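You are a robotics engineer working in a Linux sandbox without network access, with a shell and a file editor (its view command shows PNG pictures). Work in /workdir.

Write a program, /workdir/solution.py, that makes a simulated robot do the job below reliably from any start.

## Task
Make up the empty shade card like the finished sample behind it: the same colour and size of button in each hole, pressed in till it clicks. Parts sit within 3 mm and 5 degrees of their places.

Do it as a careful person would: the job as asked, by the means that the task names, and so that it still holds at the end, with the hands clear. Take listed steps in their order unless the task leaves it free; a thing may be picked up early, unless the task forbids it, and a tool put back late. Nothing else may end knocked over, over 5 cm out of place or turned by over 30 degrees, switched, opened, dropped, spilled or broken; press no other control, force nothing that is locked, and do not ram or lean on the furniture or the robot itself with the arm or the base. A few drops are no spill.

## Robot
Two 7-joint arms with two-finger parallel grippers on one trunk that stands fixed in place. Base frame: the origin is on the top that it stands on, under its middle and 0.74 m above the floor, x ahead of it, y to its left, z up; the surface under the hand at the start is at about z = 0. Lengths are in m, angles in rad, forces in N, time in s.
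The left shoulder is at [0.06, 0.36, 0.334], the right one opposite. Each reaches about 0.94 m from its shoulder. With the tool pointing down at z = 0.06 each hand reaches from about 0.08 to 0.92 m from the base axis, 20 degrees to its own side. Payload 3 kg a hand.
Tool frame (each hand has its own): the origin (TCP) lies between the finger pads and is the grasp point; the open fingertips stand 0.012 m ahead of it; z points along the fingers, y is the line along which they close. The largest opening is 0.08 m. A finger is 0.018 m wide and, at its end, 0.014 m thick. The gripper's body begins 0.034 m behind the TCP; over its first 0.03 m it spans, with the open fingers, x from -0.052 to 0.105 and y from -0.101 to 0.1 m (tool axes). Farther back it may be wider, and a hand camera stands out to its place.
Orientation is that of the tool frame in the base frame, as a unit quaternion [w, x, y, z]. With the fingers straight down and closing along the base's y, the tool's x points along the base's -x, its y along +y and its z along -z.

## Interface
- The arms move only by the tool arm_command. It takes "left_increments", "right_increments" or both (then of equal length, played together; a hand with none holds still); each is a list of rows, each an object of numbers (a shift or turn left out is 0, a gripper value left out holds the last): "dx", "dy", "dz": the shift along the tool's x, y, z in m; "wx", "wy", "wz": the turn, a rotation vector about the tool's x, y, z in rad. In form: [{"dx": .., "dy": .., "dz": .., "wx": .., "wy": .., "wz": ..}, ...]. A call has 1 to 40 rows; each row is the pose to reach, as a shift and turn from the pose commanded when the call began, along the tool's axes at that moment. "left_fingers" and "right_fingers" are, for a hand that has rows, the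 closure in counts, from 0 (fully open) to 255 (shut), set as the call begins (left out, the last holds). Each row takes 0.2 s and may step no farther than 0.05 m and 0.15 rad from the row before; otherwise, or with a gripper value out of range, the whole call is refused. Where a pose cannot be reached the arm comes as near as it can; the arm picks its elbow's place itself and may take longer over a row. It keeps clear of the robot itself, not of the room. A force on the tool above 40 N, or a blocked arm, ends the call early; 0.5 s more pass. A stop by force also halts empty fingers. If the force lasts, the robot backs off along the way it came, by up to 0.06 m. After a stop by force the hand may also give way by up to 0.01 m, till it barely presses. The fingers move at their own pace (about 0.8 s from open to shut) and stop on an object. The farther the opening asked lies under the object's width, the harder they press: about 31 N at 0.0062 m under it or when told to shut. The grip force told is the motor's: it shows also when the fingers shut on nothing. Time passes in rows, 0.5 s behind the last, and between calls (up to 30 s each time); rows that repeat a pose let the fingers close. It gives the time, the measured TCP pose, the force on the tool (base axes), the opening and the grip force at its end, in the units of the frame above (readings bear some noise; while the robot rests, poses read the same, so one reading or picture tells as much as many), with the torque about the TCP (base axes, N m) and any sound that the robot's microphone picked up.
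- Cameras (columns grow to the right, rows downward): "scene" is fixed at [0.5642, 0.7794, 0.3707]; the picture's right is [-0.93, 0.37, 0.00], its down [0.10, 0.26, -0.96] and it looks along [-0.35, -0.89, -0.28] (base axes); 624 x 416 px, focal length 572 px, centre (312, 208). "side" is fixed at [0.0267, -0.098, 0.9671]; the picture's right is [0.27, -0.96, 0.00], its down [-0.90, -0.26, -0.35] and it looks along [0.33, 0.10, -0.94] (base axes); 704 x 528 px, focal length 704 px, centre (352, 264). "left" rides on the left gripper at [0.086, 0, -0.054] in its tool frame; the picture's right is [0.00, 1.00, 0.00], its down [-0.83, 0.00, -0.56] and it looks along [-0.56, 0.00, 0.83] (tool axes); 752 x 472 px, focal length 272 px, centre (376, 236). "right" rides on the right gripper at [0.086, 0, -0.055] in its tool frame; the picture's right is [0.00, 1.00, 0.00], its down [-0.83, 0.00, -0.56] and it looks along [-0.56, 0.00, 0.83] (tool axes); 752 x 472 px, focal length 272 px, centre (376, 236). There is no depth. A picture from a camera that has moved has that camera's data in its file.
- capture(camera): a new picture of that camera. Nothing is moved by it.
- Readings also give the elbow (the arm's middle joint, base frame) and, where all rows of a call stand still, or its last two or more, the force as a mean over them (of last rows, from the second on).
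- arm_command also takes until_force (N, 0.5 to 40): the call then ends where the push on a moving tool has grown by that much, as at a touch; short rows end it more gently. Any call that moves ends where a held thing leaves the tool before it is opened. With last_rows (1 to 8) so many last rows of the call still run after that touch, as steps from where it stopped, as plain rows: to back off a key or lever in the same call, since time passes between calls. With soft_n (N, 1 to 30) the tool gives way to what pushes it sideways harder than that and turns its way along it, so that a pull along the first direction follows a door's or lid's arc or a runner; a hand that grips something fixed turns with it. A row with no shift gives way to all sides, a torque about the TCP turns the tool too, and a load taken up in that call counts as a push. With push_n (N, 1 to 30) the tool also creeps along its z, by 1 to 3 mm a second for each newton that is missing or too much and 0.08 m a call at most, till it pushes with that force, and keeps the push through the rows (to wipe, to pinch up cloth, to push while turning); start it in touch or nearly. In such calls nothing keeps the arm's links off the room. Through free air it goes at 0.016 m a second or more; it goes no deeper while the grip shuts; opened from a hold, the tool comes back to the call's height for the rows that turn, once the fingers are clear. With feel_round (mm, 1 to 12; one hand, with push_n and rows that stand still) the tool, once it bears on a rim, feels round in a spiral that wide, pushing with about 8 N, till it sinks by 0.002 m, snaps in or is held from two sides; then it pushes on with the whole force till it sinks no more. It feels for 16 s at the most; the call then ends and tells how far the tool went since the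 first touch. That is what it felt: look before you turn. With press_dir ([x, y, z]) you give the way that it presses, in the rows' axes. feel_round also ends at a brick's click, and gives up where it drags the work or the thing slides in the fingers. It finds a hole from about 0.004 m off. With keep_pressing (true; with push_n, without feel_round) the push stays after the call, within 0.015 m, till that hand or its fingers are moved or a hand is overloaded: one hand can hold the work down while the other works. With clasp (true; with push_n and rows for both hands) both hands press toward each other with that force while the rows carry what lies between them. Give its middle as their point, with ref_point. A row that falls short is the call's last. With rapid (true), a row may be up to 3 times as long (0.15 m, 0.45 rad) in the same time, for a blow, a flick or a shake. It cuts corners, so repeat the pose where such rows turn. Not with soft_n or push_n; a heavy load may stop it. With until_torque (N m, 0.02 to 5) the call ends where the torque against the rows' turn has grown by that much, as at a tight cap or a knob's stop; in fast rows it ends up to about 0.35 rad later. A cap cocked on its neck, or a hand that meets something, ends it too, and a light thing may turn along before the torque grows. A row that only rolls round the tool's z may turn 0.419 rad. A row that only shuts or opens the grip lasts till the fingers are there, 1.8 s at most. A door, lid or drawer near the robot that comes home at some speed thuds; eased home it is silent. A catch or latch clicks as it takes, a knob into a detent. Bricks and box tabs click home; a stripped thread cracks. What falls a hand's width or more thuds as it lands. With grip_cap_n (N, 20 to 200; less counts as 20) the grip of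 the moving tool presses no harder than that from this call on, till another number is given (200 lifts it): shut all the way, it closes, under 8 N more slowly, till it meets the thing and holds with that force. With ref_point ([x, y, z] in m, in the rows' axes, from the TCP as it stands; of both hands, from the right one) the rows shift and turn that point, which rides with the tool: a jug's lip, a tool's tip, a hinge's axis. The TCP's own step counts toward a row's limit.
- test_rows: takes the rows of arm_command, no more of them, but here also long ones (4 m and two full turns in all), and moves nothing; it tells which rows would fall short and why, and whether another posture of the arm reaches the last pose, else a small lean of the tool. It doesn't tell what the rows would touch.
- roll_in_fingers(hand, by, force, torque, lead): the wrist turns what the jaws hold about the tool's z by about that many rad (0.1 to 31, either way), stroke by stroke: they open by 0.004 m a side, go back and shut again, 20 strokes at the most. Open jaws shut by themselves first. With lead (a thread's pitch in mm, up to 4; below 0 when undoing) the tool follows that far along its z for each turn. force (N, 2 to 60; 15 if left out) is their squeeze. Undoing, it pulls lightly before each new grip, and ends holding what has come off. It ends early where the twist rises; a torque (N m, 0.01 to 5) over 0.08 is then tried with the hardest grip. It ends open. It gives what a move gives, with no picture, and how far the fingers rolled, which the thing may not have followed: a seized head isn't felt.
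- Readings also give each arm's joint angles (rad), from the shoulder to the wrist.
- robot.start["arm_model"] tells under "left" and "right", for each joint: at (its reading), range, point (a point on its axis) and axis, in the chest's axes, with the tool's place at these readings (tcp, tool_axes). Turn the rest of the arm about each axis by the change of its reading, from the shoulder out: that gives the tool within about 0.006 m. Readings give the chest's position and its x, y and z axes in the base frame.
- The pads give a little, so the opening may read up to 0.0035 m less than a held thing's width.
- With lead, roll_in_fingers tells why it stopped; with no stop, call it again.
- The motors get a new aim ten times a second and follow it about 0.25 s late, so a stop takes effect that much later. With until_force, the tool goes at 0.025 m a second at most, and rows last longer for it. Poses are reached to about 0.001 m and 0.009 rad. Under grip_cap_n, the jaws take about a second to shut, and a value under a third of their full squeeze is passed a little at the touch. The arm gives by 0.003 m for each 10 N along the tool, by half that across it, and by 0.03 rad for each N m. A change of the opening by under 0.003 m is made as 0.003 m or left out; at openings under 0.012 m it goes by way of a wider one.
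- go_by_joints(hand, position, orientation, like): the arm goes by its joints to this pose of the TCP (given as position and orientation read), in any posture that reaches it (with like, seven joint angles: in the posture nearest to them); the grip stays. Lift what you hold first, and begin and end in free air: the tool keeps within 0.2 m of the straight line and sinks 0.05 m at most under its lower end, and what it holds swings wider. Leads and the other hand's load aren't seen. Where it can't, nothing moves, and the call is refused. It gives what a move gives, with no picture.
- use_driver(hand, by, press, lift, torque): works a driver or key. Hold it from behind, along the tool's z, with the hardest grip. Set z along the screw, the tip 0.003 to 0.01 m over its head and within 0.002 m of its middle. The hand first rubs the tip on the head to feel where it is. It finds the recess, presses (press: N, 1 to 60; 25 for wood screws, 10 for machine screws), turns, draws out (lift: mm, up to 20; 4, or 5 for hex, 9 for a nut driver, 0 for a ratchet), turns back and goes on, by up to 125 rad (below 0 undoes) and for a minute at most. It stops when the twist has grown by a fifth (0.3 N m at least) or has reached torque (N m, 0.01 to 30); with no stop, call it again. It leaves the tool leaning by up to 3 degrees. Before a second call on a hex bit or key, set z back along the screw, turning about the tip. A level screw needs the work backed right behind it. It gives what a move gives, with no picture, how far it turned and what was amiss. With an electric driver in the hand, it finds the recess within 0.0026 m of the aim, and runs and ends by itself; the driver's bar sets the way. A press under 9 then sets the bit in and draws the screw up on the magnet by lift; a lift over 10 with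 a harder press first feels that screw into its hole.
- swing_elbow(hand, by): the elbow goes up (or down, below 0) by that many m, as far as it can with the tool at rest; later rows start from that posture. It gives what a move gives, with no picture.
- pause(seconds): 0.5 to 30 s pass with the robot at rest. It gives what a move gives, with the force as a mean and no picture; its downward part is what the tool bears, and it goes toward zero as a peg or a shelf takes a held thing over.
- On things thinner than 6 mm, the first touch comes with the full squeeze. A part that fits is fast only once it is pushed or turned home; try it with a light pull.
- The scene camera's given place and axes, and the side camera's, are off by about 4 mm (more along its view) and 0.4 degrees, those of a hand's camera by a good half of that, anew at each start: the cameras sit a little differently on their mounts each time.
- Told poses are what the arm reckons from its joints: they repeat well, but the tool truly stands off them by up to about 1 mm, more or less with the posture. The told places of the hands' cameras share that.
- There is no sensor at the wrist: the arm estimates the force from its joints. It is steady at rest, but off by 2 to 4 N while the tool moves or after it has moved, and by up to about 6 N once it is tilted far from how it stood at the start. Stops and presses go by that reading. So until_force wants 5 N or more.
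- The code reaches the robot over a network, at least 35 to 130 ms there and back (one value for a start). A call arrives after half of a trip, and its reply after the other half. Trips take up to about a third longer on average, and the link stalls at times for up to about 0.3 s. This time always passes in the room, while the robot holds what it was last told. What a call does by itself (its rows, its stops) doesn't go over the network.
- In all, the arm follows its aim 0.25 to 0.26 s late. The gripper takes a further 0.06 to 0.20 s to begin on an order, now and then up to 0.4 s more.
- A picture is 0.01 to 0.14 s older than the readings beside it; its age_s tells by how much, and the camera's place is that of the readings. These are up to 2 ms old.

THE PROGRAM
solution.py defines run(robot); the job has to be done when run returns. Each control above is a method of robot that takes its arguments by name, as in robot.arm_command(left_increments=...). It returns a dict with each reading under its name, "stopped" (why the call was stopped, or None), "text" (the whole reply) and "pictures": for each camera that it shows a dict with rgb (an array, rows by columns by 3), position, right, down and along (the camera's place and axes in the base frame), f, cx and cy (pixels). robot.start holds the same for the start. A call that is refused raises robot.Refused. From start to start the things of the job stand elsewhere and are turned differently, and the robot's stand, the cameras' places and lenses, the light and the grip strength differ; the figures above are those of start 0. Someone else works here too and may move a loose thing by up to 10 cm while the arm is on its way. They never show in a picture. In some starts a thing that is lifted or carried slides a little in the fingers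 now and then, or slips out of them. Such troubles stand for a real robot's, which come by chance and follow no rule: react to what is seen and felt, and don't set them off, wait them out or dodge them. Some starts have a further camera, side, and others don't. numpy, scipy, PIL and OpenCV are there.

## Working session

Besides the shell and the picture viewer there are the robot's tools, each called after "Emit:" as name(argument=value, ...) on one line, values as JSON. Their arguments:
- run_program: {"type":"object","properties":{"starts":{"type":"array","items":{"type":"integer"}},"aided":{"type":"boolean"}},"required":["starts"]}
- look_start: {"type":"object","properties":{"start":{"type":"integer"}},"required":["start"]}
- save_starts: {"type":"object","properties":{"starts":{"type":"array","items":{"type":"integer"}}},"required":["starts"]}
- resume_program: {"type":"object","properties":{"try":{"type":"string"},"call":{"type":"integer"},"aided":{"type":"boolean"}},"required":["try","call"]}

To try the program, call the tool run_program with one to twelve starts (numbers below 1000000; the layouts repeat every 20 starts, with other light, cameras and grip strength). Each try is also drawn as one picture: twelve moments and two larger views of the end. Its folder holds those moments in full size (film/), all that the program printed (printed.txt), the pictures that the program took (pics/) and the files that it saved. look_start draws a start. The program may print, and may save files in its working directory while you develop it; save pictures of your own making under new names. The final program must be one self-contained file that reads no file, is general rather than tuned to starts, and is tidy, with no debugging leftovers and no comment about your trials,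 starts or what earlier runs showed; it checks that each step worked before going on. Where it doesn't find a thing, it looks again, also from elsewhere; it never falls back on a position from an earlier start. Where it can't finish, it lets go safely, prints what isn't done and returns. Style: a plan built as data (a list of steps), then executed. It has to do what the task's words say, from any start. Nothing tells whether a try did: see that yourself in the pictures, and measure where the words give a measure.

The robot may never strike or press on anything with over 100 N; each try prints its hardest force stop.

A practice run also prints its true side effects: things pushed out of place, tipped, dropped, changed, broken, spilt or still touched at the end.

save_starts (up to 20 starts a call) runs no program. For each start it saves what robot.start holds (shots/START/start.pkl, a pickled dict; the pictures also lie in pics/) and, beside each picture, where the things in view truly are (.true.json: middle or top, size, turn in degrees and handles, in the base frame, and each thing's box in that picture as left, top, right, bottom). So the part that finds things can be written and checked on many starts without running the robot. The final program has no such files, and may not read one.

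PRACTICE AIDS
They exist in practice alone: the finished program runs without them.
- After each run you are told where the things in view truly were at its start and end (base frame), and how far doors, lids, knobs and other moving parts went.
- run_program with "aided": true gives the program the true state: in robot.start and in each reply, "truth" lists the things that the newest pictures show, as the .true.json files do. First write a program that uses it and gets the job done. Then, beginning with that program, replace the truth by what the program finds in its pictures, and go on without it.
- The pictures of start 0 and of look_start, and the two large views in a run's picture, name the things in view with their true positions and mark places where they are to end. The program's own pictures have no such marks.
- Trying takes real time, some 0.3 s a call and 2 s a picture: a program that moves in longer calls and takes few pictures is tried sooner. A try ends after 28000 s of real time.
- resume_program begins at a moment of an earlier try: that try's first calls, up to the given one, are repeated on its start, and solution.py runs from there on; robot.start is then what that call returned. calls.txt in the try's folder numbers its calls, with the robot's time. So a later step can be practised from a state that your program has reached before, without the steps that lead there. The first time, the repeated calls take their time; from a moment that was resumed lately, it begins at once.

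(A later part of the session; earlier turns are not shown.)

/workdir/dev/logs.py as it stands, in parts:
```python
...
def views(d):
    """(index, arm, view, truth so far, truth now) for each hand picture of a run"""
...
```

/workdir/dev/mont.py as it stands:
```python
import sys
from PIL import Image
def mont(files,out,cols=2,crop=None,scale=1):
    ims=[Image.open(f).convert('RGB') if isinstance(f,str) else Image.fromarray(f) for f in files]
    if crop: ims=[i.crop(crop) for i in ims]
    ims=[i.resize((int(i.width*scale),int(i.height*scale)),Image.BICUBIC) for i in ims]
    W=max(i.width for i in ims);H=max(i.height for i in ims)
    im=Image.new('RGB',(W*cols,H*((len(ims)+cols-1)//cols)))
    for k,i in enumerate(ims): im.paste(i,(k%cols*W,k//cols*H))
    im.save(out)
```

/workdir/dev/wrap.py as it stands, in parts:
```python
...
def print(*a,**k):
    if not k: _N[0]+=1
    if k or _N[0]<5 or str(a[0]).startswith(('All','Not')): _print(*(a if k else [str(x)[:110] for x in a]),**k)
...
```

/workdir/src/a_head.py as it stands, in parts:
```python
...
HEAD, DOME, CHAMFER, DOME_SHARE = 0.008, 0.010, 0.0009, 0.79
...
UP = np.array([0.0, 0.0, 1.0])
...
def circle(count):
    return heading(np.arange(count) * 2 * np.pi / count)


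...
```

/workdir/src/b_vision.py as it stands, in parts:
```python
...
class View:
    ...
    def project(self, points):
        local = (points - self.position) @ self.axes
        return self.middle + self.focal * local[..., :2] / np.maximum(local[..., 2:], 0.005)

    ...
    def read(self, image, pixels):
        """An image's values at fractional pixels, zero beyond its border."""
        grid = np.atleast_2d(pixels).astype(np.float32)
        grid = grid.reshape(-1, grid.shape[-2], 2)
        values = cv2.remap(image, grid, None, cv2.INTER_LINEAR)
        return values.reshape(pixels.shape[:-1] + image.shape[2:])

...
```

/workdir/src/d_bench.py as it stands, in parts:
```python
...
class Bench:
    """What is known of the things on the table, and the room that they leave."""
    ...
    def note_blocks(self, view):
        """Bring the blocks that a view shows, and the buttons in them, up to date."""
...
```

Emit:
run_program(starts=[100,101,102,103,104,105,106,107,108,109])

```text
start 100: the program ran to its end; ended at 251 s after 219 calls; force stops 0; side effects: none; picture: runs/014_start100/film.png
truly, at the start (base frame, m): empty shade card middle [0.296, -0.039, 0.007], turned -94.0 degrees; large teal button middle [0.306, 0.259, 0.014], turned 67.0 degrees; medium orange button middle [0.357, 0.237, 0.014], turned 67.0 degrees; large purple button middle [0.408, 0.214, 0.014], turned 67.0 degrees; small purple button middle [0.46, 0.192, 0.014], turned 67.0 degrees; medium pink button middle [0.283, 0.205, 0.014], turned 67.0 degrees; large pink button middle [0.386, 0.161, 0.014], turned 67.0 degrees; medium purple button middle [0.437, 0.139, 0.014], turned 67.0 degrees; medium teal button middle [0.2, -0.208, 0.014], turned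 76.0 degrees; small pink button middle [0.363, -0.248, 0.014], turned 76.0 degrees; small teal button middle [0.186, -0.264, 0.014], turned 76.0 degrees; large orange button middle [0.24, -0.278, 0.014], turned 76.0 degrees; small orange button middle [0.295, -0.291, 0.014], turned 76.0 degrees; finished sample card middle [0.556, -0.082, 0.091], turned -99.0 degrees; button block middle [0.371, 0.199, 0.006], turned -113.0 degrees; medium black button middle [0.334, 0.183, 0.014], turned 67.0 degrees
truly, at the end (base frame, m): empty shade card middle [0.294, -0.038, 0.007], turned -94.0 degrees; large teal button middle [0.232, -0.016, 0.016], turned 34.0 degrees; medium orange button middle [0.272, -0.115, 0.016], turned 32.0 degrees; large purple button middle [0.228, -0.064, 0.016], turned 20.0 degrees; small purple button middle [0.322, -0.07, 0.016], turned 30.0 degrees; medium pink button middle [0.282, 0.029, 0.016], turned 50.0 degrees; large pink button middle [0.235, 0.032, 0.016], turned 36.0 degrees; medium purple button middle [0.275, -0.067, 0.016], turned 42.0 degrees; medium teal button middle [0.278, -0.019, 0.016], turned 178.0 degrees; small pink button middle [0.329, 0.026, 0.016], turned 122.0 degrees; small teal button middle [0.325, -0.022, 0.016], turned 168.0 degrees; large orange button middle [0.225, -0.112, 0.016], turned 142.0 degrees; small orange button middle [0.319, -0.118, 0.016], turned 85.0 degrees
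All twelve buttons clicked home.

start 101: the program ran to its end; ended at 242 s after 209 calls; force stops 0; side effects: none; picture: runs/014_start101/film.png
truly, at the start (base frame, m): empty shade card middle [0.287, -0.004, 0.007], turned -79.0 degrees; large teal button middle [0.255, 0.248, 0.014], turned 91.0 degrees; medium orange button middle [0.311, 0.25, 0.014], turned 91.0 degrees; large purple button middle [0.367, 0.251, 0.014], turned 91.0 degrees; small purple button middle [0.423, 0.252, 0.014], turned 91.0 degrees; medium pink button middle [0.256, 0.19, 0.014], turned 91.0 degrees; large pink button middle [0.368, 0.193, 0.014], turned 91.0 degrees; medium purple button middle [0.424, 0.194, 0.014], turned 91.0 degrees; medium teal button middle [0.24, -0.176, 0.014], turned 87.0 degrees; small pink button middle [0.408, -0.184, 0.014], turned 87.0 degrees; small teal button middle [0.238, -0.234, 0.014], turned 87.0 degrees; large orange button middle [0.294, -0.237, 0.014], turned 87.0 degrees; small orange button middle [0.35, -0.239, 0.014], turned 87.0 degrees; small black button middle [0.352, -0.181, 0.014], turned 87.0 degrees; orange button pot middle [0.455, -0.34, 0.021], turned -90.0 degrees; finished sample card middle [0.581, 0.061, 0.091], turned -64.0 degrees
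truly, at the end (base frame, m): empty shade card middle [0.286, -0.005, 0.007], turned -79.0 degrees; large teal button middle [0.22, 0.0, 0.016], turned 34.0 degrees; medium orange button middle [0.285, -0.085, 0.016], turned 77.0 degrees; large purple button middle [0.229, -0.047, 0.016], turned 44.0 degrees; small purple button middle [0.322, -0.029, 0.016], turned 51.0 degrees; medium pink button middle [0.257, 0.056, 0.016], turned 86.0 degrees; large pink button middle [0.211, 0.047, 0.016], turned 82.0 degrees; medium purple button middle [0.275, -0.038, 0.016], turned 54.0 degrees; medium teal button middle [0.266, 0.009, 0.016], turned 101.0 degrees; small pink button middle [0.303, 0.066, 0.016], turned 95.0 degrees; small teal button middle [0.312, 0.019, 0.016], turned 140.0 degrees; large orange button middle [0.239, -0.094, 0.016], turned 87.0 degrees; small orange button middle [0.331, -0.076, 0.016], turned 93.0 degrees
All twelve buttons clicked home.

start 102: the program ran to its end; ended at 261 s after 232 calls; force stops 0; side effects: none; picture: runs/014_start102/film.png
truly, at the start (base frame, m): empty shade card middle [0.269, -0.046, 0.007], turned -165.0 degrees; large teal button middle [0.271, 0.262, 0.014], turned 65.0 degrees; medium orange button middle [0.322, 0.238, 0.014], turned 65.0 degrees; large purple button middle [0.373, 0.214, 0.014], turned 65.0 degrees; small purple button middle [0.423, 0.19, 0.014], turned 65.0 degrees; medium pink button middle [0.247, 0.209, 0.014], turned 65.0 degrees; large pink button middle [0.348, 0.161, 0.014], turned 65.0 degrees; medium purple button middle [0.398, 0.138, 0.014], turned 65.0 degrees; medium teal button middle [0.246, -0.239, 0.014], turned 86.0 degrees;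 small pink button middle [0.413, -0.251, 0.014], turned 86.0 degrees; small teal button middle [0.242, -0.297, 0.014], turned 86.0 degrees; large orange button middle [0.297, -0.301, 0.014], turned 86.0 degrees; small orange button middle [0.353, -0.305, 0.014], turned 86.0 degrees; finished sample card middle [0.571, -0.012, 0.091], turned -80.0 degrees; orange button pot middle [0.455, -0.39, 0.021], turned -90.0 degrees; small black button middle [0.357, -0.247, 0.014], turned 86.0 degrees
truly, at the end (base frame, m): empty shade card middle [0.325, -0.069, 0.007], turned -166.0 degrees; large teal button middle [0.327, -0.002, 0.016], turned 42.0 degrees; medium orange button middle [0.245, -0.072, 0.016], turned 22.0 degrees; large purple button middle [0.28, -0.014, 0.016], turned 30.0 degrees; small purple button middle [0.303, -0.105, 0.016], turned 27.0 degrees; medium pink button middle [0.385, -0.036, 0.016], turned 30.0 degrees; large pink button middle [0.373, 0.009, 0.016], turned 53.0 degrees; medium purple button middle [0.292, -0.06, 0.016], turned 36.0 degrees; medium teal button middle [0.338, -0.048, 0.016], turned 137.0 degrees; small pink button middle [0.396, -0.082, 0.016], turned 127.0 degrees; small teal button middle [0.35, -0.094, 0.016], turned -180.0 degrees; large orange button middle [0.234, -0.026, 0.016], turned 116.0 degrees; small orange button middle [0.257, -0.117, 0.016], turned 94.0 degrees
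calibrate: the card's eyelets are not where they were expected
All twelve buttons clicked home.

start 103: the program ran to its end; ended at 260 s after 219 calls; force stops 0; side effects: none; picture: runs/014_start103/film.png
truly, at the start (base frame, m): empty shade card middle [0.315, -0.052, 0.007], turned 98.0 degrees; large teal button middle [0.214, 0.2, 0.014], turned 82.0 degrees; medium orange button middle [0.269, 0.192, 0.014], turned 82.0 degrees; large purple button middle [0.325, 0.184, 0.014], turned 82.0 degrees; small purple button middle [0.38, 0.176, 0.014], turned 82.0 degrees; medium pink button middle [0.206, 0.142, 0.014], turned 82.0 degrees; large pink button middle [0.317, 0.127, 0.014], turned 82.0 degrees; medium purple button middle [0.372, 0.119, 0.014], turned 82.0 degrees; medium teal button middle [0.346, -0.236, 0.014], turned 85.0 degrees; small pink button middle [0.513, -0.251, 0.014], turned 85.0 degrees; small teal button middle [0.341, -0.294, 0.014], turned 85.0 degrees; large orange button middle [0.396, -0.299, 0.014], turned 85.0 degrees; small orange button middle [0.452, -0.304, 0.014], turned 85.0 degrees; orange button pot middle [0.455, -0.39, 0.021], turned -90.0 degrees; small black button middle [0.458, -0.246, 0.014], turned 85.0 degrees; button block middle [0.427, -0.273, 0.006], turned -95.0 degrees
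truly, at the end (base frame, m): empty shade card middle [0.314, -0.053, 0.007], turned 98.0 degrees; large teal button middle [0.38, -0.062, 0.016], turned 32.0 degrees; medium orange button middle [0.321, 0.026, 0.016], turned 69.0 degrees; large purple button middle [0.374, -0.015, 0.016], turned 74.0 degrees; small purple button middle [0.28, -0.028, 0.016], turned 52.0 degrees; medium pink button middle [0.34, -0.116, 0.016], turned 50.0 degrees; large pink button middle [0.387, -0.11, 0.016], turned 95.0 degrees; medium purple button middle [0.327, -0.021, 0.016], turned 74.0 degrees; medium teal button middle [0.334, -0.069, 0.016], turned 91.0 degrees; small pink button middle [0.293, -0.123, 0.016], turned 82.0 degrees; small teal button middle [0.287, -0.075, 0.016], turned 89.0 degrees; large orange button middle [0.367, 0.033, 0.016], turned 100.0 degrees; small orange button middle [0.274, 0.02, 0.016], turned 129.0 degrees
All twelve buttons clicked home.

start 104: the program ran to its end; ended at 248 s after 214 calls; force stops 0; side effects: none; picture: runs/014_start104/film.png
truly, at the start (base frame, m): empty shade card middle [0.353, -0.052, 0.007], turned -92.0 degrees; large teal button middle [0.223, 0.18, 0.014], turned 114.0 degrees; medium orange button middle [0.274, 0.203, 0.014], turned 114.0 degrees; large purple button middle [0.325, 0.226, 0.014], turned 114.0 degrees; small purple button middle [0.376, 0.248, 0.014], turned 114.0 degrees; medium pink button middle [0.247, 0.127, 0.014], turned 114.0 degrees; large pink button middle [0.349, 0.173, 0.014], turned 114.0 degrees; medium purple button middle [0.4, 0.196, 0.014], turned 114.0 degrees; medium teal button middle [0.314, -0.213, 0.014], turned 92.0 degrees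; small pink button middle [0.482, -0.207, 0.014], turned 92.0 degrees; small teal button middle [0.317, -0.271, 0.014], turned 92.0 degrees; large orange button middle [0.372, -0.269, 0.014], turned 92.0 degrees; small orange button middle [0.428, -0.267, 0.014], turned 92.0 degrees; finished sample card middle [0.57, 0.009, 0.091], turned -78.0 degrees; small black button middle [0.426, -0.209, 0.014], turned 92.0 degrees; orange button pot middle [0.455, -0.39, 0.021], turned -90.0 degrees
truly, at the end (base frame, m): empty shade card middle [0.285, -0.048, 0.007], turned -91.0 degrees; large teal button middle [0.221, -0.029, 0.016], turned 113.0 degrees; medium orange button middle [0.266, -0.126, 0.016], turned 94.0 degrees; large purple button middle [0.22, -0.077, 0.016], turned 72.0 degrees; small purple button middle [0.314, -0.079, 0.016], turned 74.0 degrees; medium pink button middle [0.269, 0.018, 0.016], turned 107.0 degrees; large pink button middle [0.222, 0.019, 0.016], turned 91.0 degrees; medium purple button middle [0.267, -0.078, 0.016], turned 84.0 degrees; medium teal button middle [0.268, -0.03, 0.016], turned 97.0 degrees; small pink button middle [0.316, 0.017, 0.016], turned 118.0 degrees; small teal button middle [0.315, -0.031, 0.016], turned 104.0 degrees; large orange button middle [0.219, -0.125, 0.016], turned 84.0 degrees; small orange button middle [0.313, -0.127, 0.016], turned 89.0 degrees
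calibrate: the card's eyelets are not where they were expected
All twelve buttons clicked home.

start 105: the program ran to its end; ended at 254 s after 225 calls; force stops 0; side effects: none; picture: runs/014_start105/film.png
truly, at the start (base frame, m): empty shade card middle [0.263, -0.071, 0.007], turned -90.0 degrees; large teal button middle [0.143, 0.151, 0.014], turned 101.0 degrees; medium orange button middle [0.198, 0.162, 0.014], turned 101.0 degrees; large purple button middle [0.253, 0.172, 0.014], turned 101.0 degrees; small purple button middle [0.308, 0.183, 0.014], turned 101.0 degrees; medium pink button middle [0.154, 0.094, 0.014], turned 101.0 degrees; large pink button middle [0.264, 0.116, 0.014], turned 101.0 degrees; medium purple button middle [0.319, 0.126, 0.014], turned 101.0 degrees; medium teal button middle [0.266, -0.245, 0.014], turned 96.0 degrees; small pink button middle [0.433, -0.226, 0.014], turned 96.0 degrees; small teal button middle [0.273, -0.303, 0.014], turned 96.0 degrees; large orange button middle [0.329, -0.296, 0.014], turned 96.0 degrees; small orange button middle [0.384, -0.29, 0.014], turned 96.0 degrees; finished sample card middle [0.529, -0.058, 0.091], turned -97.0 degrees; leaflet middle [0.579, -0.58, 0.133], turned -90.0 degrees; orange button pot middle [0.405, -0.39, 0.021], turned -90.0 degrees
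truly, at the end (base frame, m): empty shade card middle [0.263, -0.07, 0.007], turned -90.0 degrees; large teal button middle [0.199, -0.052, 0.016], turned 137.0 degrees; medium orange button middle [0.245, -0.148, 0.016], turned 75.0 degrees; large purple button middle [0.198, -0.1, 0.016], turned 84.0 degrees; small purple button middle [0.292, -0.1, 0.016], turned 74.0 degrees; medium pink button middle [0.246, -0.004, 0.016], turned -175.0 degrees; large pink button middle [0.199, -0.004, 0.016], turned 103.0 degrees; medium purple button middle [0.245, -0.1, 0.016], turned 76.0 degrees; medium teal button middle [0.246, -0.052, 0.016], turned 93.0 degrees; small pink button middle [0.293, -0.004, 0.016], turned 124.0 degrees; small teal button middle [0.293, -0.052, 0.016], turned 158.0 degrees; large orange button middle [0.198, -0.148, 0.016], turned 93.0 degrees; small orange button middle [0.292, -0.148, 0.016], turned 95.0 degrees
calibrate: the card's eyelets are not where they were expected
All twelve buttons clicked home.

start 106: the program ran to its end; ended at 1007 s after 11341 calls; force stops 0; side effects: none; picture: runs/014_start106/film.png
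truly, at the start (base frame, m): empty shade card middle [0.298, -0.038, 0.007], turned -91.0 degrees; large teal button middle [0.295, 0.223, 0.014], turned 79.0 degrees; medium orange button middle [0.35, 0.212, 0.014], turned 79.0 degrees; large purple button middle [0.405, 0.201, 0.014], turned 79.0 degrees; small purple button middle [0.46, 0.191, 0.014], turned 79.0 degrees; medium pink button middle [0.284, 0.166, 0.014], turned 79.0 degrees; large pink button middle [0.394, 0.144, 0.014], turned 79.0 degrees; medium purple button middle [0.449, 0.134, 0.014], turned 79.0 degrees; medium teal button middle [0.157, -0.214, 0.014], turned 99.0 degrees; small pink button middle [0.323, -0.189, 0.014], turned 99.0 degrees; small teal button middle [0.166, -0.271, 0.014], turned 99.0 degrees; large orange button middle [0.221, -0.263, 0.014], turned 99.0 degrees; small orange button middle [0.276, -0.254, 0.014], turned 99.0 degrees; finished sample card middle [0.566, -0.108, 0.091], turned -97.0 degrees; orange button pot middle [0.455, -0.39, 0.021], turned -90.0 degrees; teal button pot middle [0.37, -0.39, 0.021], turned -90.0 degrees
truly, at the end (base frame, m): empty shade card middle [0.298, -0.038, 0.007], turned -91.0 degrees; large teal button middle [0.295, 0.223, 0.014], turned 79.0 degrees; medium orange button middle [0.35, 0.212, 0.014], turned 79.0 degrees; large purple button middle [0.234, -0.068, 0.016], turned 35.0 degrees; small purple button middle [0.46, 0.191, 0.014], turned 79.0 degrees; medium pink button middle [0.282, 0.028, 0.016], turned 64.0 degrees; large pink button middle [0.235, 0.028, 0.016], turned 34.0 degrees; medium purple button middle [0.449, 0.134, 0.014], turned 79.0 degrees; medium teal button middle [0.157, -0.214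, 0.014], turned 97.0 degrees; small pink button middle [0.323, -0.189, 0.014], turned 99.0 degrees; small teal button middle [0.166, -0.271, 0.014], turned 99.0 degrees; large orange button middle [0.233, -0.116, 0.016], turned 172.0 degrees; small orange button middle [0.276, -0.254, 0.014], turned 99.0 degrees; large black button middle [0.212, -0.205, 0.014], turned 99.0 degrees; button block middle [0.244, -0.23, 0.006], turned -82.0 degrees; small black button middle [0.268, -0.197, 0.014], turned 99.0 degrees
fill: the left hand finds no clear way
fill: there is no open spot to lay the button down
fill: there is no open spot to lay the button down
fill: there is no open spot to lay the button down
Not pressed in: the small pink button, the small teal button, the small purple button, the small orange button

start 107: the program ran to its end; ended at 273 s after 227 calls; force stops 0; side effects: none; picture: runs/014_start107/film.png
truly, at the start (base frame, m): empty shade card middle [0.297, -0.054, 0.007], turned -85.0 degrees; large teal button middle [0.327, 0.212, 0.014], turned 76.0 degrees; medium orange button middle [0.381, 0.198, 0.014], turned 76.0 degrees; large purple button middle [0.436, 0.184, 0.014], turned 76.0 degrees; small purple button middle [0.49, 0.17, 0.014], turned 76.0 degrees; medium pink button middle [0.313, 0.156, 0.014], turned 76.0 degrees; large pink button middle [0.421, 0.128, 0.014], turned 76.0 degrees; medium purple button middle [0.475, 0.114, 0.014], turned 76.0 degrees; medium teal button middle [0.168, -0.233, 0.014], turned 90.0 degrees; small pink button middle [0.336, -0.234, 0.014], turned 90.0 degrees; small teal button middle [0.167, -0.291, 0.014], turned 90.0 degrees; large orange button middle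 [0.223, -0.292, 0.014], turned 90.0 degrees; small orange button middle [0.279, -0.292, 0.014], turned 90.0 degrees; finished sample card middle [0.553, -0.086, 0.091], turned -90.0 degrees; orange button pot middle [0.455, -0.39, 0.021], turned -90.0 degrees; button block middle [0.401, 0.163, 0.006], turned -104.0 degrees
truly, at the end (base frame, m): empty shade card middle [0.297, -0.053, 0.007], turned -85.0 degrees; large teal button middle [0.232, -0.041, 0.016], turned 37.0 degrees; medium orange button middle [0.286, -0.133, 0.016], turned 54.0 degrees; large purple button middle [0.235, -0.088, 0.016], turned 32.0 degrees; small purple button middle [0.329, -0.081, 0.016], turned 40.0 degrees; medium pink button middle [0.275, 0.011, 0.016], turned 65.0 degrees; large pink button middle [0.228, 0.007, 0.016], turned 43.0 degrees; medium purple button middle [0.282, -0.085, 0.016], turned 78.0 degrees; medium teal button middle [0.278, -0.037, 0.016], turned -175.0 degrees; small pink button middle [0.321, 0.015, 0.016], turned 102.0 degrees; small teal button middle [0.325, -0.033, 0.016], turned 174.0 degrees; large orange button middle [0.239, -0.136, 0.016], turned 173.0 degrees; small orange button middle [0.333, -0.129, 0.016], turned 100.0 degrees
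All twelve buttons clicked home.

start 108: the program ran to its end; ended at 239 s after 200 calls; force stops 0; side effects: none; picture: runs/014_start108/film.png
truly, at the start (base frame, m): empty shade card middle [0.311, 0.003, 0.007], turned -98.0 degrees; large teal button middle [0.182, 0.267, 0.014], turned 95.0 degrees; medium orange button middle [0.238, 0.272, 0.014], turned 95.0 degrees; large purple button middle [0.293, 0.278, 0.014], turned 95.0 degrees; small purple button middle [0.349, 0.283, 0.014], turned 95.0 degrees; medium pink button middle [0.187, 0.209, 0.014], turned 95.0 degrees; large pink button middle [0.299, 0.22, 0.014], turned 95.0 degrees; medium purple button middle [0.354, 0.225, 0.014], turned 95.0 degrees; medium teal button middle [0.211, -0.21, 0.014], turned 101.0 degrees; small pink button middle [0.376, -0.179, 0.014], turned 101.0 degrees; small teal button middle [0.222, -0.267, 0.014], turned 101.0 degrees; large orange button middle [0.277, -0.257, 0.014], turned 101.0 degrees; small orange button middle [0.332, -0.246, 0.014], turned 101.0 degrees; finished sample card middle [0.551, 0.001, 0.091], turned -74.0 degrees; orange button pot middle [0.455, -0.34, 0.021], turned -90.0 degrees; button block middle [0.268, 0.246, 0.006], turned -85.0 degrees
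truly, at the end (base frame, m): empty shade card middle [0.309, 0.003, 0.007], turned -98.0 degrees; large teal button middle [0.248, 0.03, 0.016], turned -6.0 degrees; medium orange button middle [0.281, -0.072, 0.016], turned -3.0 degrees; large purple button middle [0.241, -0.018, 0.016], turned 71.0 degrees; small purple button middle [0.334, -0.031, 0.016], turned 51.0 degrees; medium pink button middle [0.301, 0.071, 0.016], turned -8.0 degrees; large pink button middle [0.255, 0.077, 0.016], turned 69.0 degrees; medium purple button middle [0.288, -0.024, 0.016], turned 61.0 degrees; medium teal button middle [0.295, 0.023, 0.016], turned 147.0 degrees; small pink button middle [0.348, 0.064, 0.016], turned 132.0 degrees; small teal button middle [0.341, 0.017, 0.016], turned -131.0 degrees; large orange button middle [0.234, -0.065, 0.016], turned 103.0 degrees; small orange button middle [0.328, -0.078, 0.016], turned 108.0 degrees
All twelve buttons clicked home.

start 109: the program ran to its end; ended at 259 s after 225 calls; force stops 0; side effects: none; picture: runs/014_start109/film.png
truly, at the start (base frame, m): empty shade card middle [0.28, -0.011, 0.007], turned 93.0 degrees; large teal button middle [0.173, 0.206, 0.014], turned 88.0 degrees; medium orange button middle [0.229, 0.204, 0.014], turned 88.0 degrees; large purple button middle [0.285, 0.202, 0.014], turned 88.0 degrees; small purple button middle [0.341, 0.2, 0.014], turned 88.0 degrees; medium pink button middle [0.171, 0.148, 0.014], turned 88.0 degrees; large pink button middle [0.283, 0.144, 0.014], turned 88.0 degrees; medium purple button middle [0.339, 0.142, 0.014], turned 88.0 degrees; medium teal button middle [0.151, -0.178, 0.014], turned 78.0 degrees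; small pink button middle [0.315, -0.213, 0.014], turned 78.0 degrees; small teal button middle [0.139, -0.235, 0.014], turned 78.0 degrees; large orange button middle [0.193, -0.247, 0.014], turned 78.0 degrees; small orange button middle [0.248, -0.258, 0.014], turned 78.0 degrees; finished sample card middle [0.533, -0.025, 0.091], turned -93.0 degrees; leaflet middle [0.579, -0.53, 0.133], turned -90.0 degrees; orange button pot middle [0.405, -0.34, 0.021], turned -90.0 degrees
truly, at the end (base frame, m): empty shade card middle [0.28, -0.012, 0.007], turned 93.0 degrees; large teal button middle [0.345, -0.027, 0.016], turned 7.0 degrees; medium orange button middle [0.294, 0.067, 0.016], turned 50.0 degrees; large purple button middle [0.343, 0.021, 0.016], turned 82.0 degrees; small purple button middle [0.249, 0.016, 0.016], turned 57.0 degrees; medium pink button middle [0.3, -0.077, 0.016], turned 60.0 degrees; large pink button middle [0.347, -0.075, 0.016], turned 102.0 degrees; medium purple button middle [0.296, 0.019, 0.016], turned 79.0 degrees; medium teal button middle [0.298, -0.029, 0.016], turned 117.0 degrees; small pink button middle [0.253, -0.079, 0.016], turned 78.0 degrees; small teal button middle [0.151, -0.202, 0.014], turned 68.0 degrees; large orange button middle [0.341, 0.069, 0.016], turned 169.0 degrees; small orange button middle [0.247, 0.064, 0.016], turned 128.0 degrees
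fill: the spare button is no longer where it was
fill: the spare button is no longer where it was
fill: the small teal button is out of reach
fill: the small teal button is out of reach
Not pressed in: the small teal button
```

```bash
cd /workdir && grep -n "finds no clear way" runs/014_start106/debug.txt | head -2; n=$(grep -n "finds no clear way" runs/014_start106/debug.txt | head -1 | cut -d: -f1); sed -n "$((n-42)),$((n-18))p" runs/014_start106/debug.txt | cut -c1-220; echo; grep -v -e '->' runs/014_start109/debug.txt | tail -42 | cut -c1-160 | head -30
```

```text
72:[125] TROUBLE the left hand finds no clear way
7561:[7510] TROUBLE the left hand finds no clear way
[77] card 6 6 0.6388888888888888
[77] eyelet [ 0.23 -0.12  0.03 -1.22  0.  ] [-0.   0.2]
[77] load 0.34 [-0.   0.  -1.6] [ 0.3 -0.  13.5] None
[79]    -> 89.2 stopped in row 9 (left hand): the force on the tool changed by as much as was asked; the commanded pose now li snap
[79] press (0.0, 0.0) [ 0.  -0.2 -0.2] True
[80] STEP empty_hand ()
[80] STEP fill (4,)
[84] rims [0.48] 23.3
[84] seen left [ 0.28  0.17  0.02 -0.72  0.  ] pink 0.023 [ 0.8 -1.  -0. ]
[90] card 5 5 0.625
[90] eyelet [ 0.28  0.03  0.03 -0.98  0.  ] [-0.2  0.2]
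[90] load 0.42 [0.  0.5 0.8] [ 0.5  0.  12.6] None
[92]    -> 103.1 stopped in row 9 (left hand): the force on the tool changed by as much as was asked; the commanded pose now li snap
[92] press (0.0, 0.0) [-0.3  0.4  0. ] True
[93] STEP empty_hand ()
[93] STEP fill (5,)
[98] rims [0.51] 22.7
[98] seen left [ 0.16 -0.21  0.02 -2.15  0.  ] teal 0.023 [ 0.8  0.3 -0. ]
[102]    test left hand would fall short: row 2 (row 2: the arm would meet the other arm; short by 0.004 m and 0.0 rad; another posture of the arm reaches the last 
[103]    test left hand would fall short: row 2 (row 2: the arm would meet the other arm; short by 0.004 m and 0.0 rad; another posture of the arm reaches the last 
[104]    test left hand would fall short: row 2 (row 2: the arm would meet the other arm; short by 0.004 m and 0.0 rad; another posture of the arm reaches the last 
[105]    test left hand would fall short: row 2 (row 2: the arm would meet the other arm; short by 0.004 m and 0.0 rad; another posture of the arm reaches the last 
[106]    test left hand would fall short: row 2 (row 2: the arm would meet the other arm; short by 0.004 m and 0.0 rad; another posture of the arm reaches the last 
[107]    test left hand would fall short: row 2 (row 2: the arm would meet the other arm; short by 0.004 m and 0.0 rad; another posture of the arm reaches the last 
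[108]    test left hand would fall short: row 2 (row 2: the arm would meet the other arm; short by 0.004 m and 0.0 rad; another posture of the arm reaches the last 

[181] rims [0.42] 21.9
[181] seen right [0.23 0.2  0.02 1.58 0.  ] orange 0.023 [ 0.3 -1.1 -0. ]
[187] card 7 7 0.64
[187] eyelet [0.29 0.07 0.03 0.92 0.  ] [-0.1 -0.3]
[187] load 0.38 [0.  0.5 0.8] [ 0.3  0.  12.9] None
[189] press (0.0, 0.0) [ 0.5 -0.5 -0.2] True
[190] STEP empty_hand ()
[190] STEP fill (1,)
[197] rims [0.24, 0.32, 0.4] 28.0
[197] seen left [ 0.2  -0.19  0.02 -1.47  0.  ] spare 0.028 [ 0.4  2.4 -0. ]
[209] rims [0.12, 0.08, 0.07] 28.0
[212] TROUBLE the spare button is no longer where it was
[212] STEP fill (1,)
[215] rims [0.08, 0.07, 0.08] 28.0
[218] TROUBLE the spare button is no longer where it was
[218] STEP fill (1,)
[218] TROUBLE the small teal button is out of reach
[218] STEP fill (1,)
[218] TROUBLE the small teal button is out of reach
[218] STEP fill (1,)
[218] TROUBLE the small teal button is out of reach
[218] STEP fill (1,)
[218] TROUBLE the small teal button is out of reach
[218] STEP empty_hand ()
[218] STEP put_blocks_back ()
[219] STEP inspect ()
[220] STEP fill (1,)
[220] TROUBLE the small teal button is out of reach
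[220] STEP fill (1,)
[220] TROUBLE the small teal button is out of reach
```

```bash
cd /workdir && sed -n '/^\[93\]/,/^\[126\]/p' runs/014_start106/debug.txt | cut -c1-130 | awk '{k=$0; sub(/^\[[0-9]+\]/,"",k); if(k!=p) print; p=k}'; python3 - <<'E'
import pickle,numpy as np
s,l=pickle.load(open('runs/014_start106/log.pkl','rb'))
for i in range(93,103):
    n,k,r=l[i]; print(i,n,r.get('left_position'),r.get('left_width'),r.get('left_elbow'),r.get('right_joint angles'),r['text'][:260] if n=='test_rows' else '', k if i==101 else '')
s,l=pickle.load(open('runs/014_start109/log.pkl','rb'))
for i in range(194,219):
    n,k,r=l[i]; print(i,n,r.get('left_position'),r.get('left_width'),str(r.get('stopped'))[:60])
E
cat > dev/d7.py <<'E'
exec(open('/workdir/dev/logs.py').read())
ims=[]
for i,a,v,T,now in views('runs/014_start109'):
    if 195<i<218:
        b=Bench(); b.note_blocks(v); im=v.picture['rgb'].copy()
        for x in b.stock: cv2.circle(im,tuple(v.project(x.origin+UP*HEAD).astype(int).tolist()),3,(255,0,0) if x.colour=='spare' else (0,0,255),-1)
        print(i,np.round(b.blocks,3).tolist(),[(x.colour,np.round(x.origin[:2],3).tolist()) for x in b.stock]); ims.append(im)
mont(ims[:4],'/tmp/o.png',2,scale=.9)
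E
python3 dev/d7.py
```

```text
[93] STEP empty_hand ()
[93] STEP fill (5,)
[98] rims [0.51] 22.7
[98] seen left [ 0.16 -0.21  0.02 -2.15  0.  ] teal 0.023 [ 0.8  0.3 -0. ]
[102]    test left hand would fall short: row 2 (row 2: the arm would meet the other arm; short by 0.004 m and 0.0 rad; another po
[125] TROUBLE the left hand finds no clear way
[125] STEP fill (5,)
[126]    test left hand would fall short: row 2 (row 2: the arm would meet the other arm; short by 0.004 m and 0.0 rad; another po
93 test_rows None None None None every row is in reach 
94 arm_command [0.2823, 0.0263, 0.0389] 0.0267 [0.206, 0.2549, 0.606] [-0.346, -0.585, 0.192, 2.032, 0.108, 1.686, -0.175]  
95 arm_command [0.1575, -0.2109, 0.0581] 0.0367 [0.2219, 0.1581, 0.5329] [-0.346, -0.583, 0.192, 2.03, 0.108, 1.686, -0.175]  
96 arm_command [0.1575, -0.2119, 0.0593] 0.0367 [0.221, 0.158, 0.5331] [-0.346, -0.583, 0.192, 2.03, 0.106, 1.686, -0.175]  
97 capture None None None None  
98 arm_command [0.1561, -0.2141, 0.0432] 0.0367 [0.222, 0.148, 0.5231] [-0.346, -0.585, 0.192, 2.03, 0.106, 1.686, -0.175]  
99 arm_command [0.157, -0.2137, 0.0246] 0.0367 [0.224, 0.141, 0.5121] [-0.346, -0.585, 0.192, 2.03, 0.106, 1.686, -0.175]  
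100 arm_command [0.1572, -0.2137, 0.0246] 0.0214 [0.226, 0.1421, 0.511] [-0.346, -0.585, 0.192, 2.03, 0.106, 1.686, -0.175]  
101 test_rows None None None None left hand would fall short: row 2 (row 2: the arm would meet the other arm; short by 0.004 m and 0.0 rad; another posture of the arm reaches the last pose) {'left_increments': [{'dx': -9.869716377991073e-05, 'dy': -8.188062001408954e-05, 'dz': -0.01215990332787342, 'wx': -0.00037886362565037727, 'wy': 0.0007046505592681771, 'wz': -0.00047913966411144786}, {'dx': -0.00011490621187266895, 'dy': -9.059059944196395e-05, 'dz': -0.03515989596706829, 'wx': -0.00037886362565037727, 'wy': 0.0007046505592681771, 'wz': -0.00047913966411144786}, {'dx': 0.1148826793942022, 'dy': -0.0016594518558125308, 'dz': -0.03554062286864646, 'wx': -0.0005648132451649314, 'wy': 0.0005812094459755274, 'wz': -0.5560210690801036}, {'dx': 0.2298802650002771, 'dy': -0.003228313112183082, 'dz': -0.035921349770224646, 'wx': -0.000730557587167887, 'wy': 0.0004201668316261743, 'wz': -1.1115629965599099}, {'dx': 0.22990422620180553, 'dy': -0.003215437490420137, 'dz': -0.0019213606514148314, 'wx': -0.000730557587167887, 'wy': 0.0004201668316261743, 'wz': -1.1115629965599099}]}
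102 test_rows None None None None left hand would fall short: row 2 (row 2: the arm would meet the other arm; short by 0.004 m and 0.0 rad; another posture of the arm reaches the last pose) 
194 test_rows None None None
195 arm_command [0.2028, -0.1889, 0.0585] 0.0416 None
196 capture None None None
197 arm_command [0.2041, -0.1876, 0.0424] 0.0416 None
198 arm_command [0.2042, -0.188, 0.025] 0.0416 None
199 arm_command [0.2042, -0.1878, 0.0248] 0.0267 None
200 arm_command [0.2253, -0.1664, 0.0256] 0.0267 None
201 arm_command [0.2253, -0.1664, 0.0255] 0.0328 None
202 test_rows None None None
203 arm_command [0.2259, -0.167, 0.0381] 0.0328 None
204 arm_command [0.4, -0.1304, 0.2597] 0.0799 None
205 capture None None None
206 test_rows None None None
207 arm_command [0.2036, -0.1887, 0.059] 0.0419 None
208 capture None None None
209 test_rows None None None
210 arm_command [0.4, -0.1294, 0.26] 0.0799 None
211 capture None None None
212 test_rows None None None
213 arm_command [0.2591, -0.2016, 0.0594] 0.0419 None
214 capture None None None
215 test_rows None None None
216 arm_command [0.4006, -0.1301, 0.2605] 0.0799 None
217 capture None None None
218 capture None None None
196 [] []
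205 [[0.253, 0.176, 3.114]] [('spare', [0.224, 0.147])]
208 [] []
211 [[0.253, 0.176, 3.115]] [('spare', [0.224, 0.147])]
214 [] []
217 [[0.253, 0.176, 3.11]] [('spare', [0.224, 0.147])]
```

View /tmp/o.png

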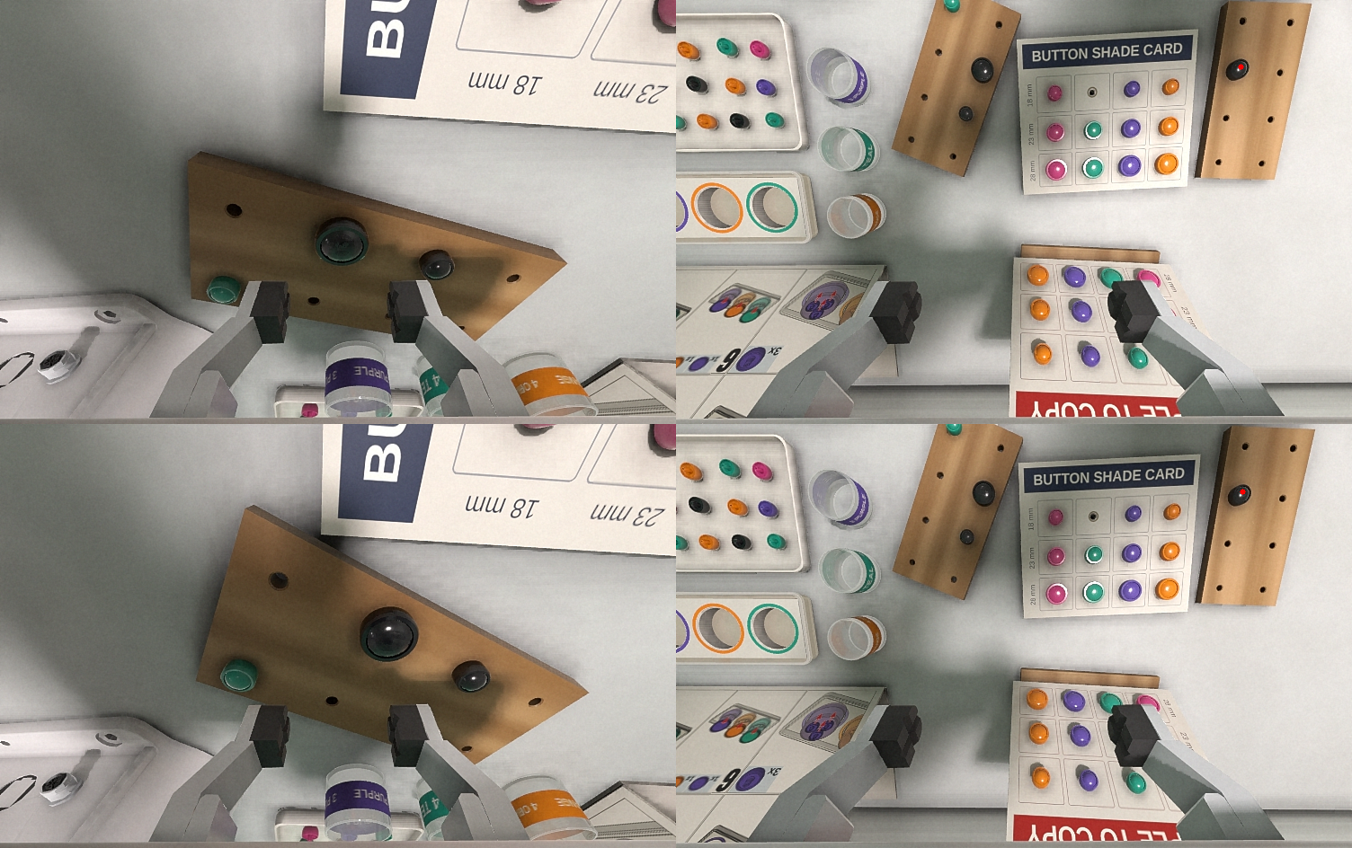

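```bash
cd /workdir && python3 - <<'E'
import pickle,glob,re,collections
C={}
for f in glob.glob('runs/01[034]*/log.pkl'):
    s,l=pickle.load(open(f,'rb'))
    for n,k,r in l:
        if n=='test_rows': C.setdefault(re.sub(r'[\d.]+','#',r['text']),(r['text'],len(list(k.values())[0]),list(r.keys())))
for v in list(C.values())[:14]: print(v[0][:520],v[1])
print(v[2])
E
grep -c "test " runs/014*/debug.txt
```

```text
every row is in reach 2
left hand would fall short: row 4 (row 4: the arm would meet the other arm; short by 0.012 m and 0.07 rad; another posture of the arm reaches the last pose) 5
left hand would fall short: row 2, 3, 4 (row 2: the arm would meet the other arm; short by 0.004 m and 0.0 rad; another posture of the arm reaches the last pose) 9
left hand would fall short: row 2, 7 (row 2: the arm would meet the other arm; short by 0.006 m and 0.0 rad; another posture of the arm reaches the last pose) 8
left hand would fall short: row 1, 2 (row 1: the arm would meet the other arm; short by 0.003 m and 0.0 rad; no clear posture reaches the last pose from here; it does with the tool turned by [-0.052, 0.262, 0.0] rad about the base axes) 2
left hand would fall short: row 1 (row 1: the arm would meet the other arm; short by 0.003 m and 0.0 rad; no clear posture reaches the last pose from here; it does with the tool turned by [-0.052, 0.262, 0.0] rad about the base axes) 2
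left hand would fall short: row 1, 2 (row 1: the arm would meet the other arm; short by 0.017 m and 0.0 rad; no clear posture reaches the last pose from here; it does with the tool turned by [0.0, 0.262, 0.0] rad about the base axes) 2
['stopped', 'text', 'left hand would fall short', 'truth', 'pictures']
runs/014_start100/debug.txt:0
runs/014_start101/debug.txt:0
runs/014_start102/debug.txt:0
runs/014_start103/debug.txt:0
runs/014_start104/debug.txt:0
runs/014_start105/debug.txt:0
runs/014_start106/debug.txt:11238
runs/014_start107/debug.txt:6
runs/014_start108/debug.txt:0
runs/014_start109/debug.txt:0
```

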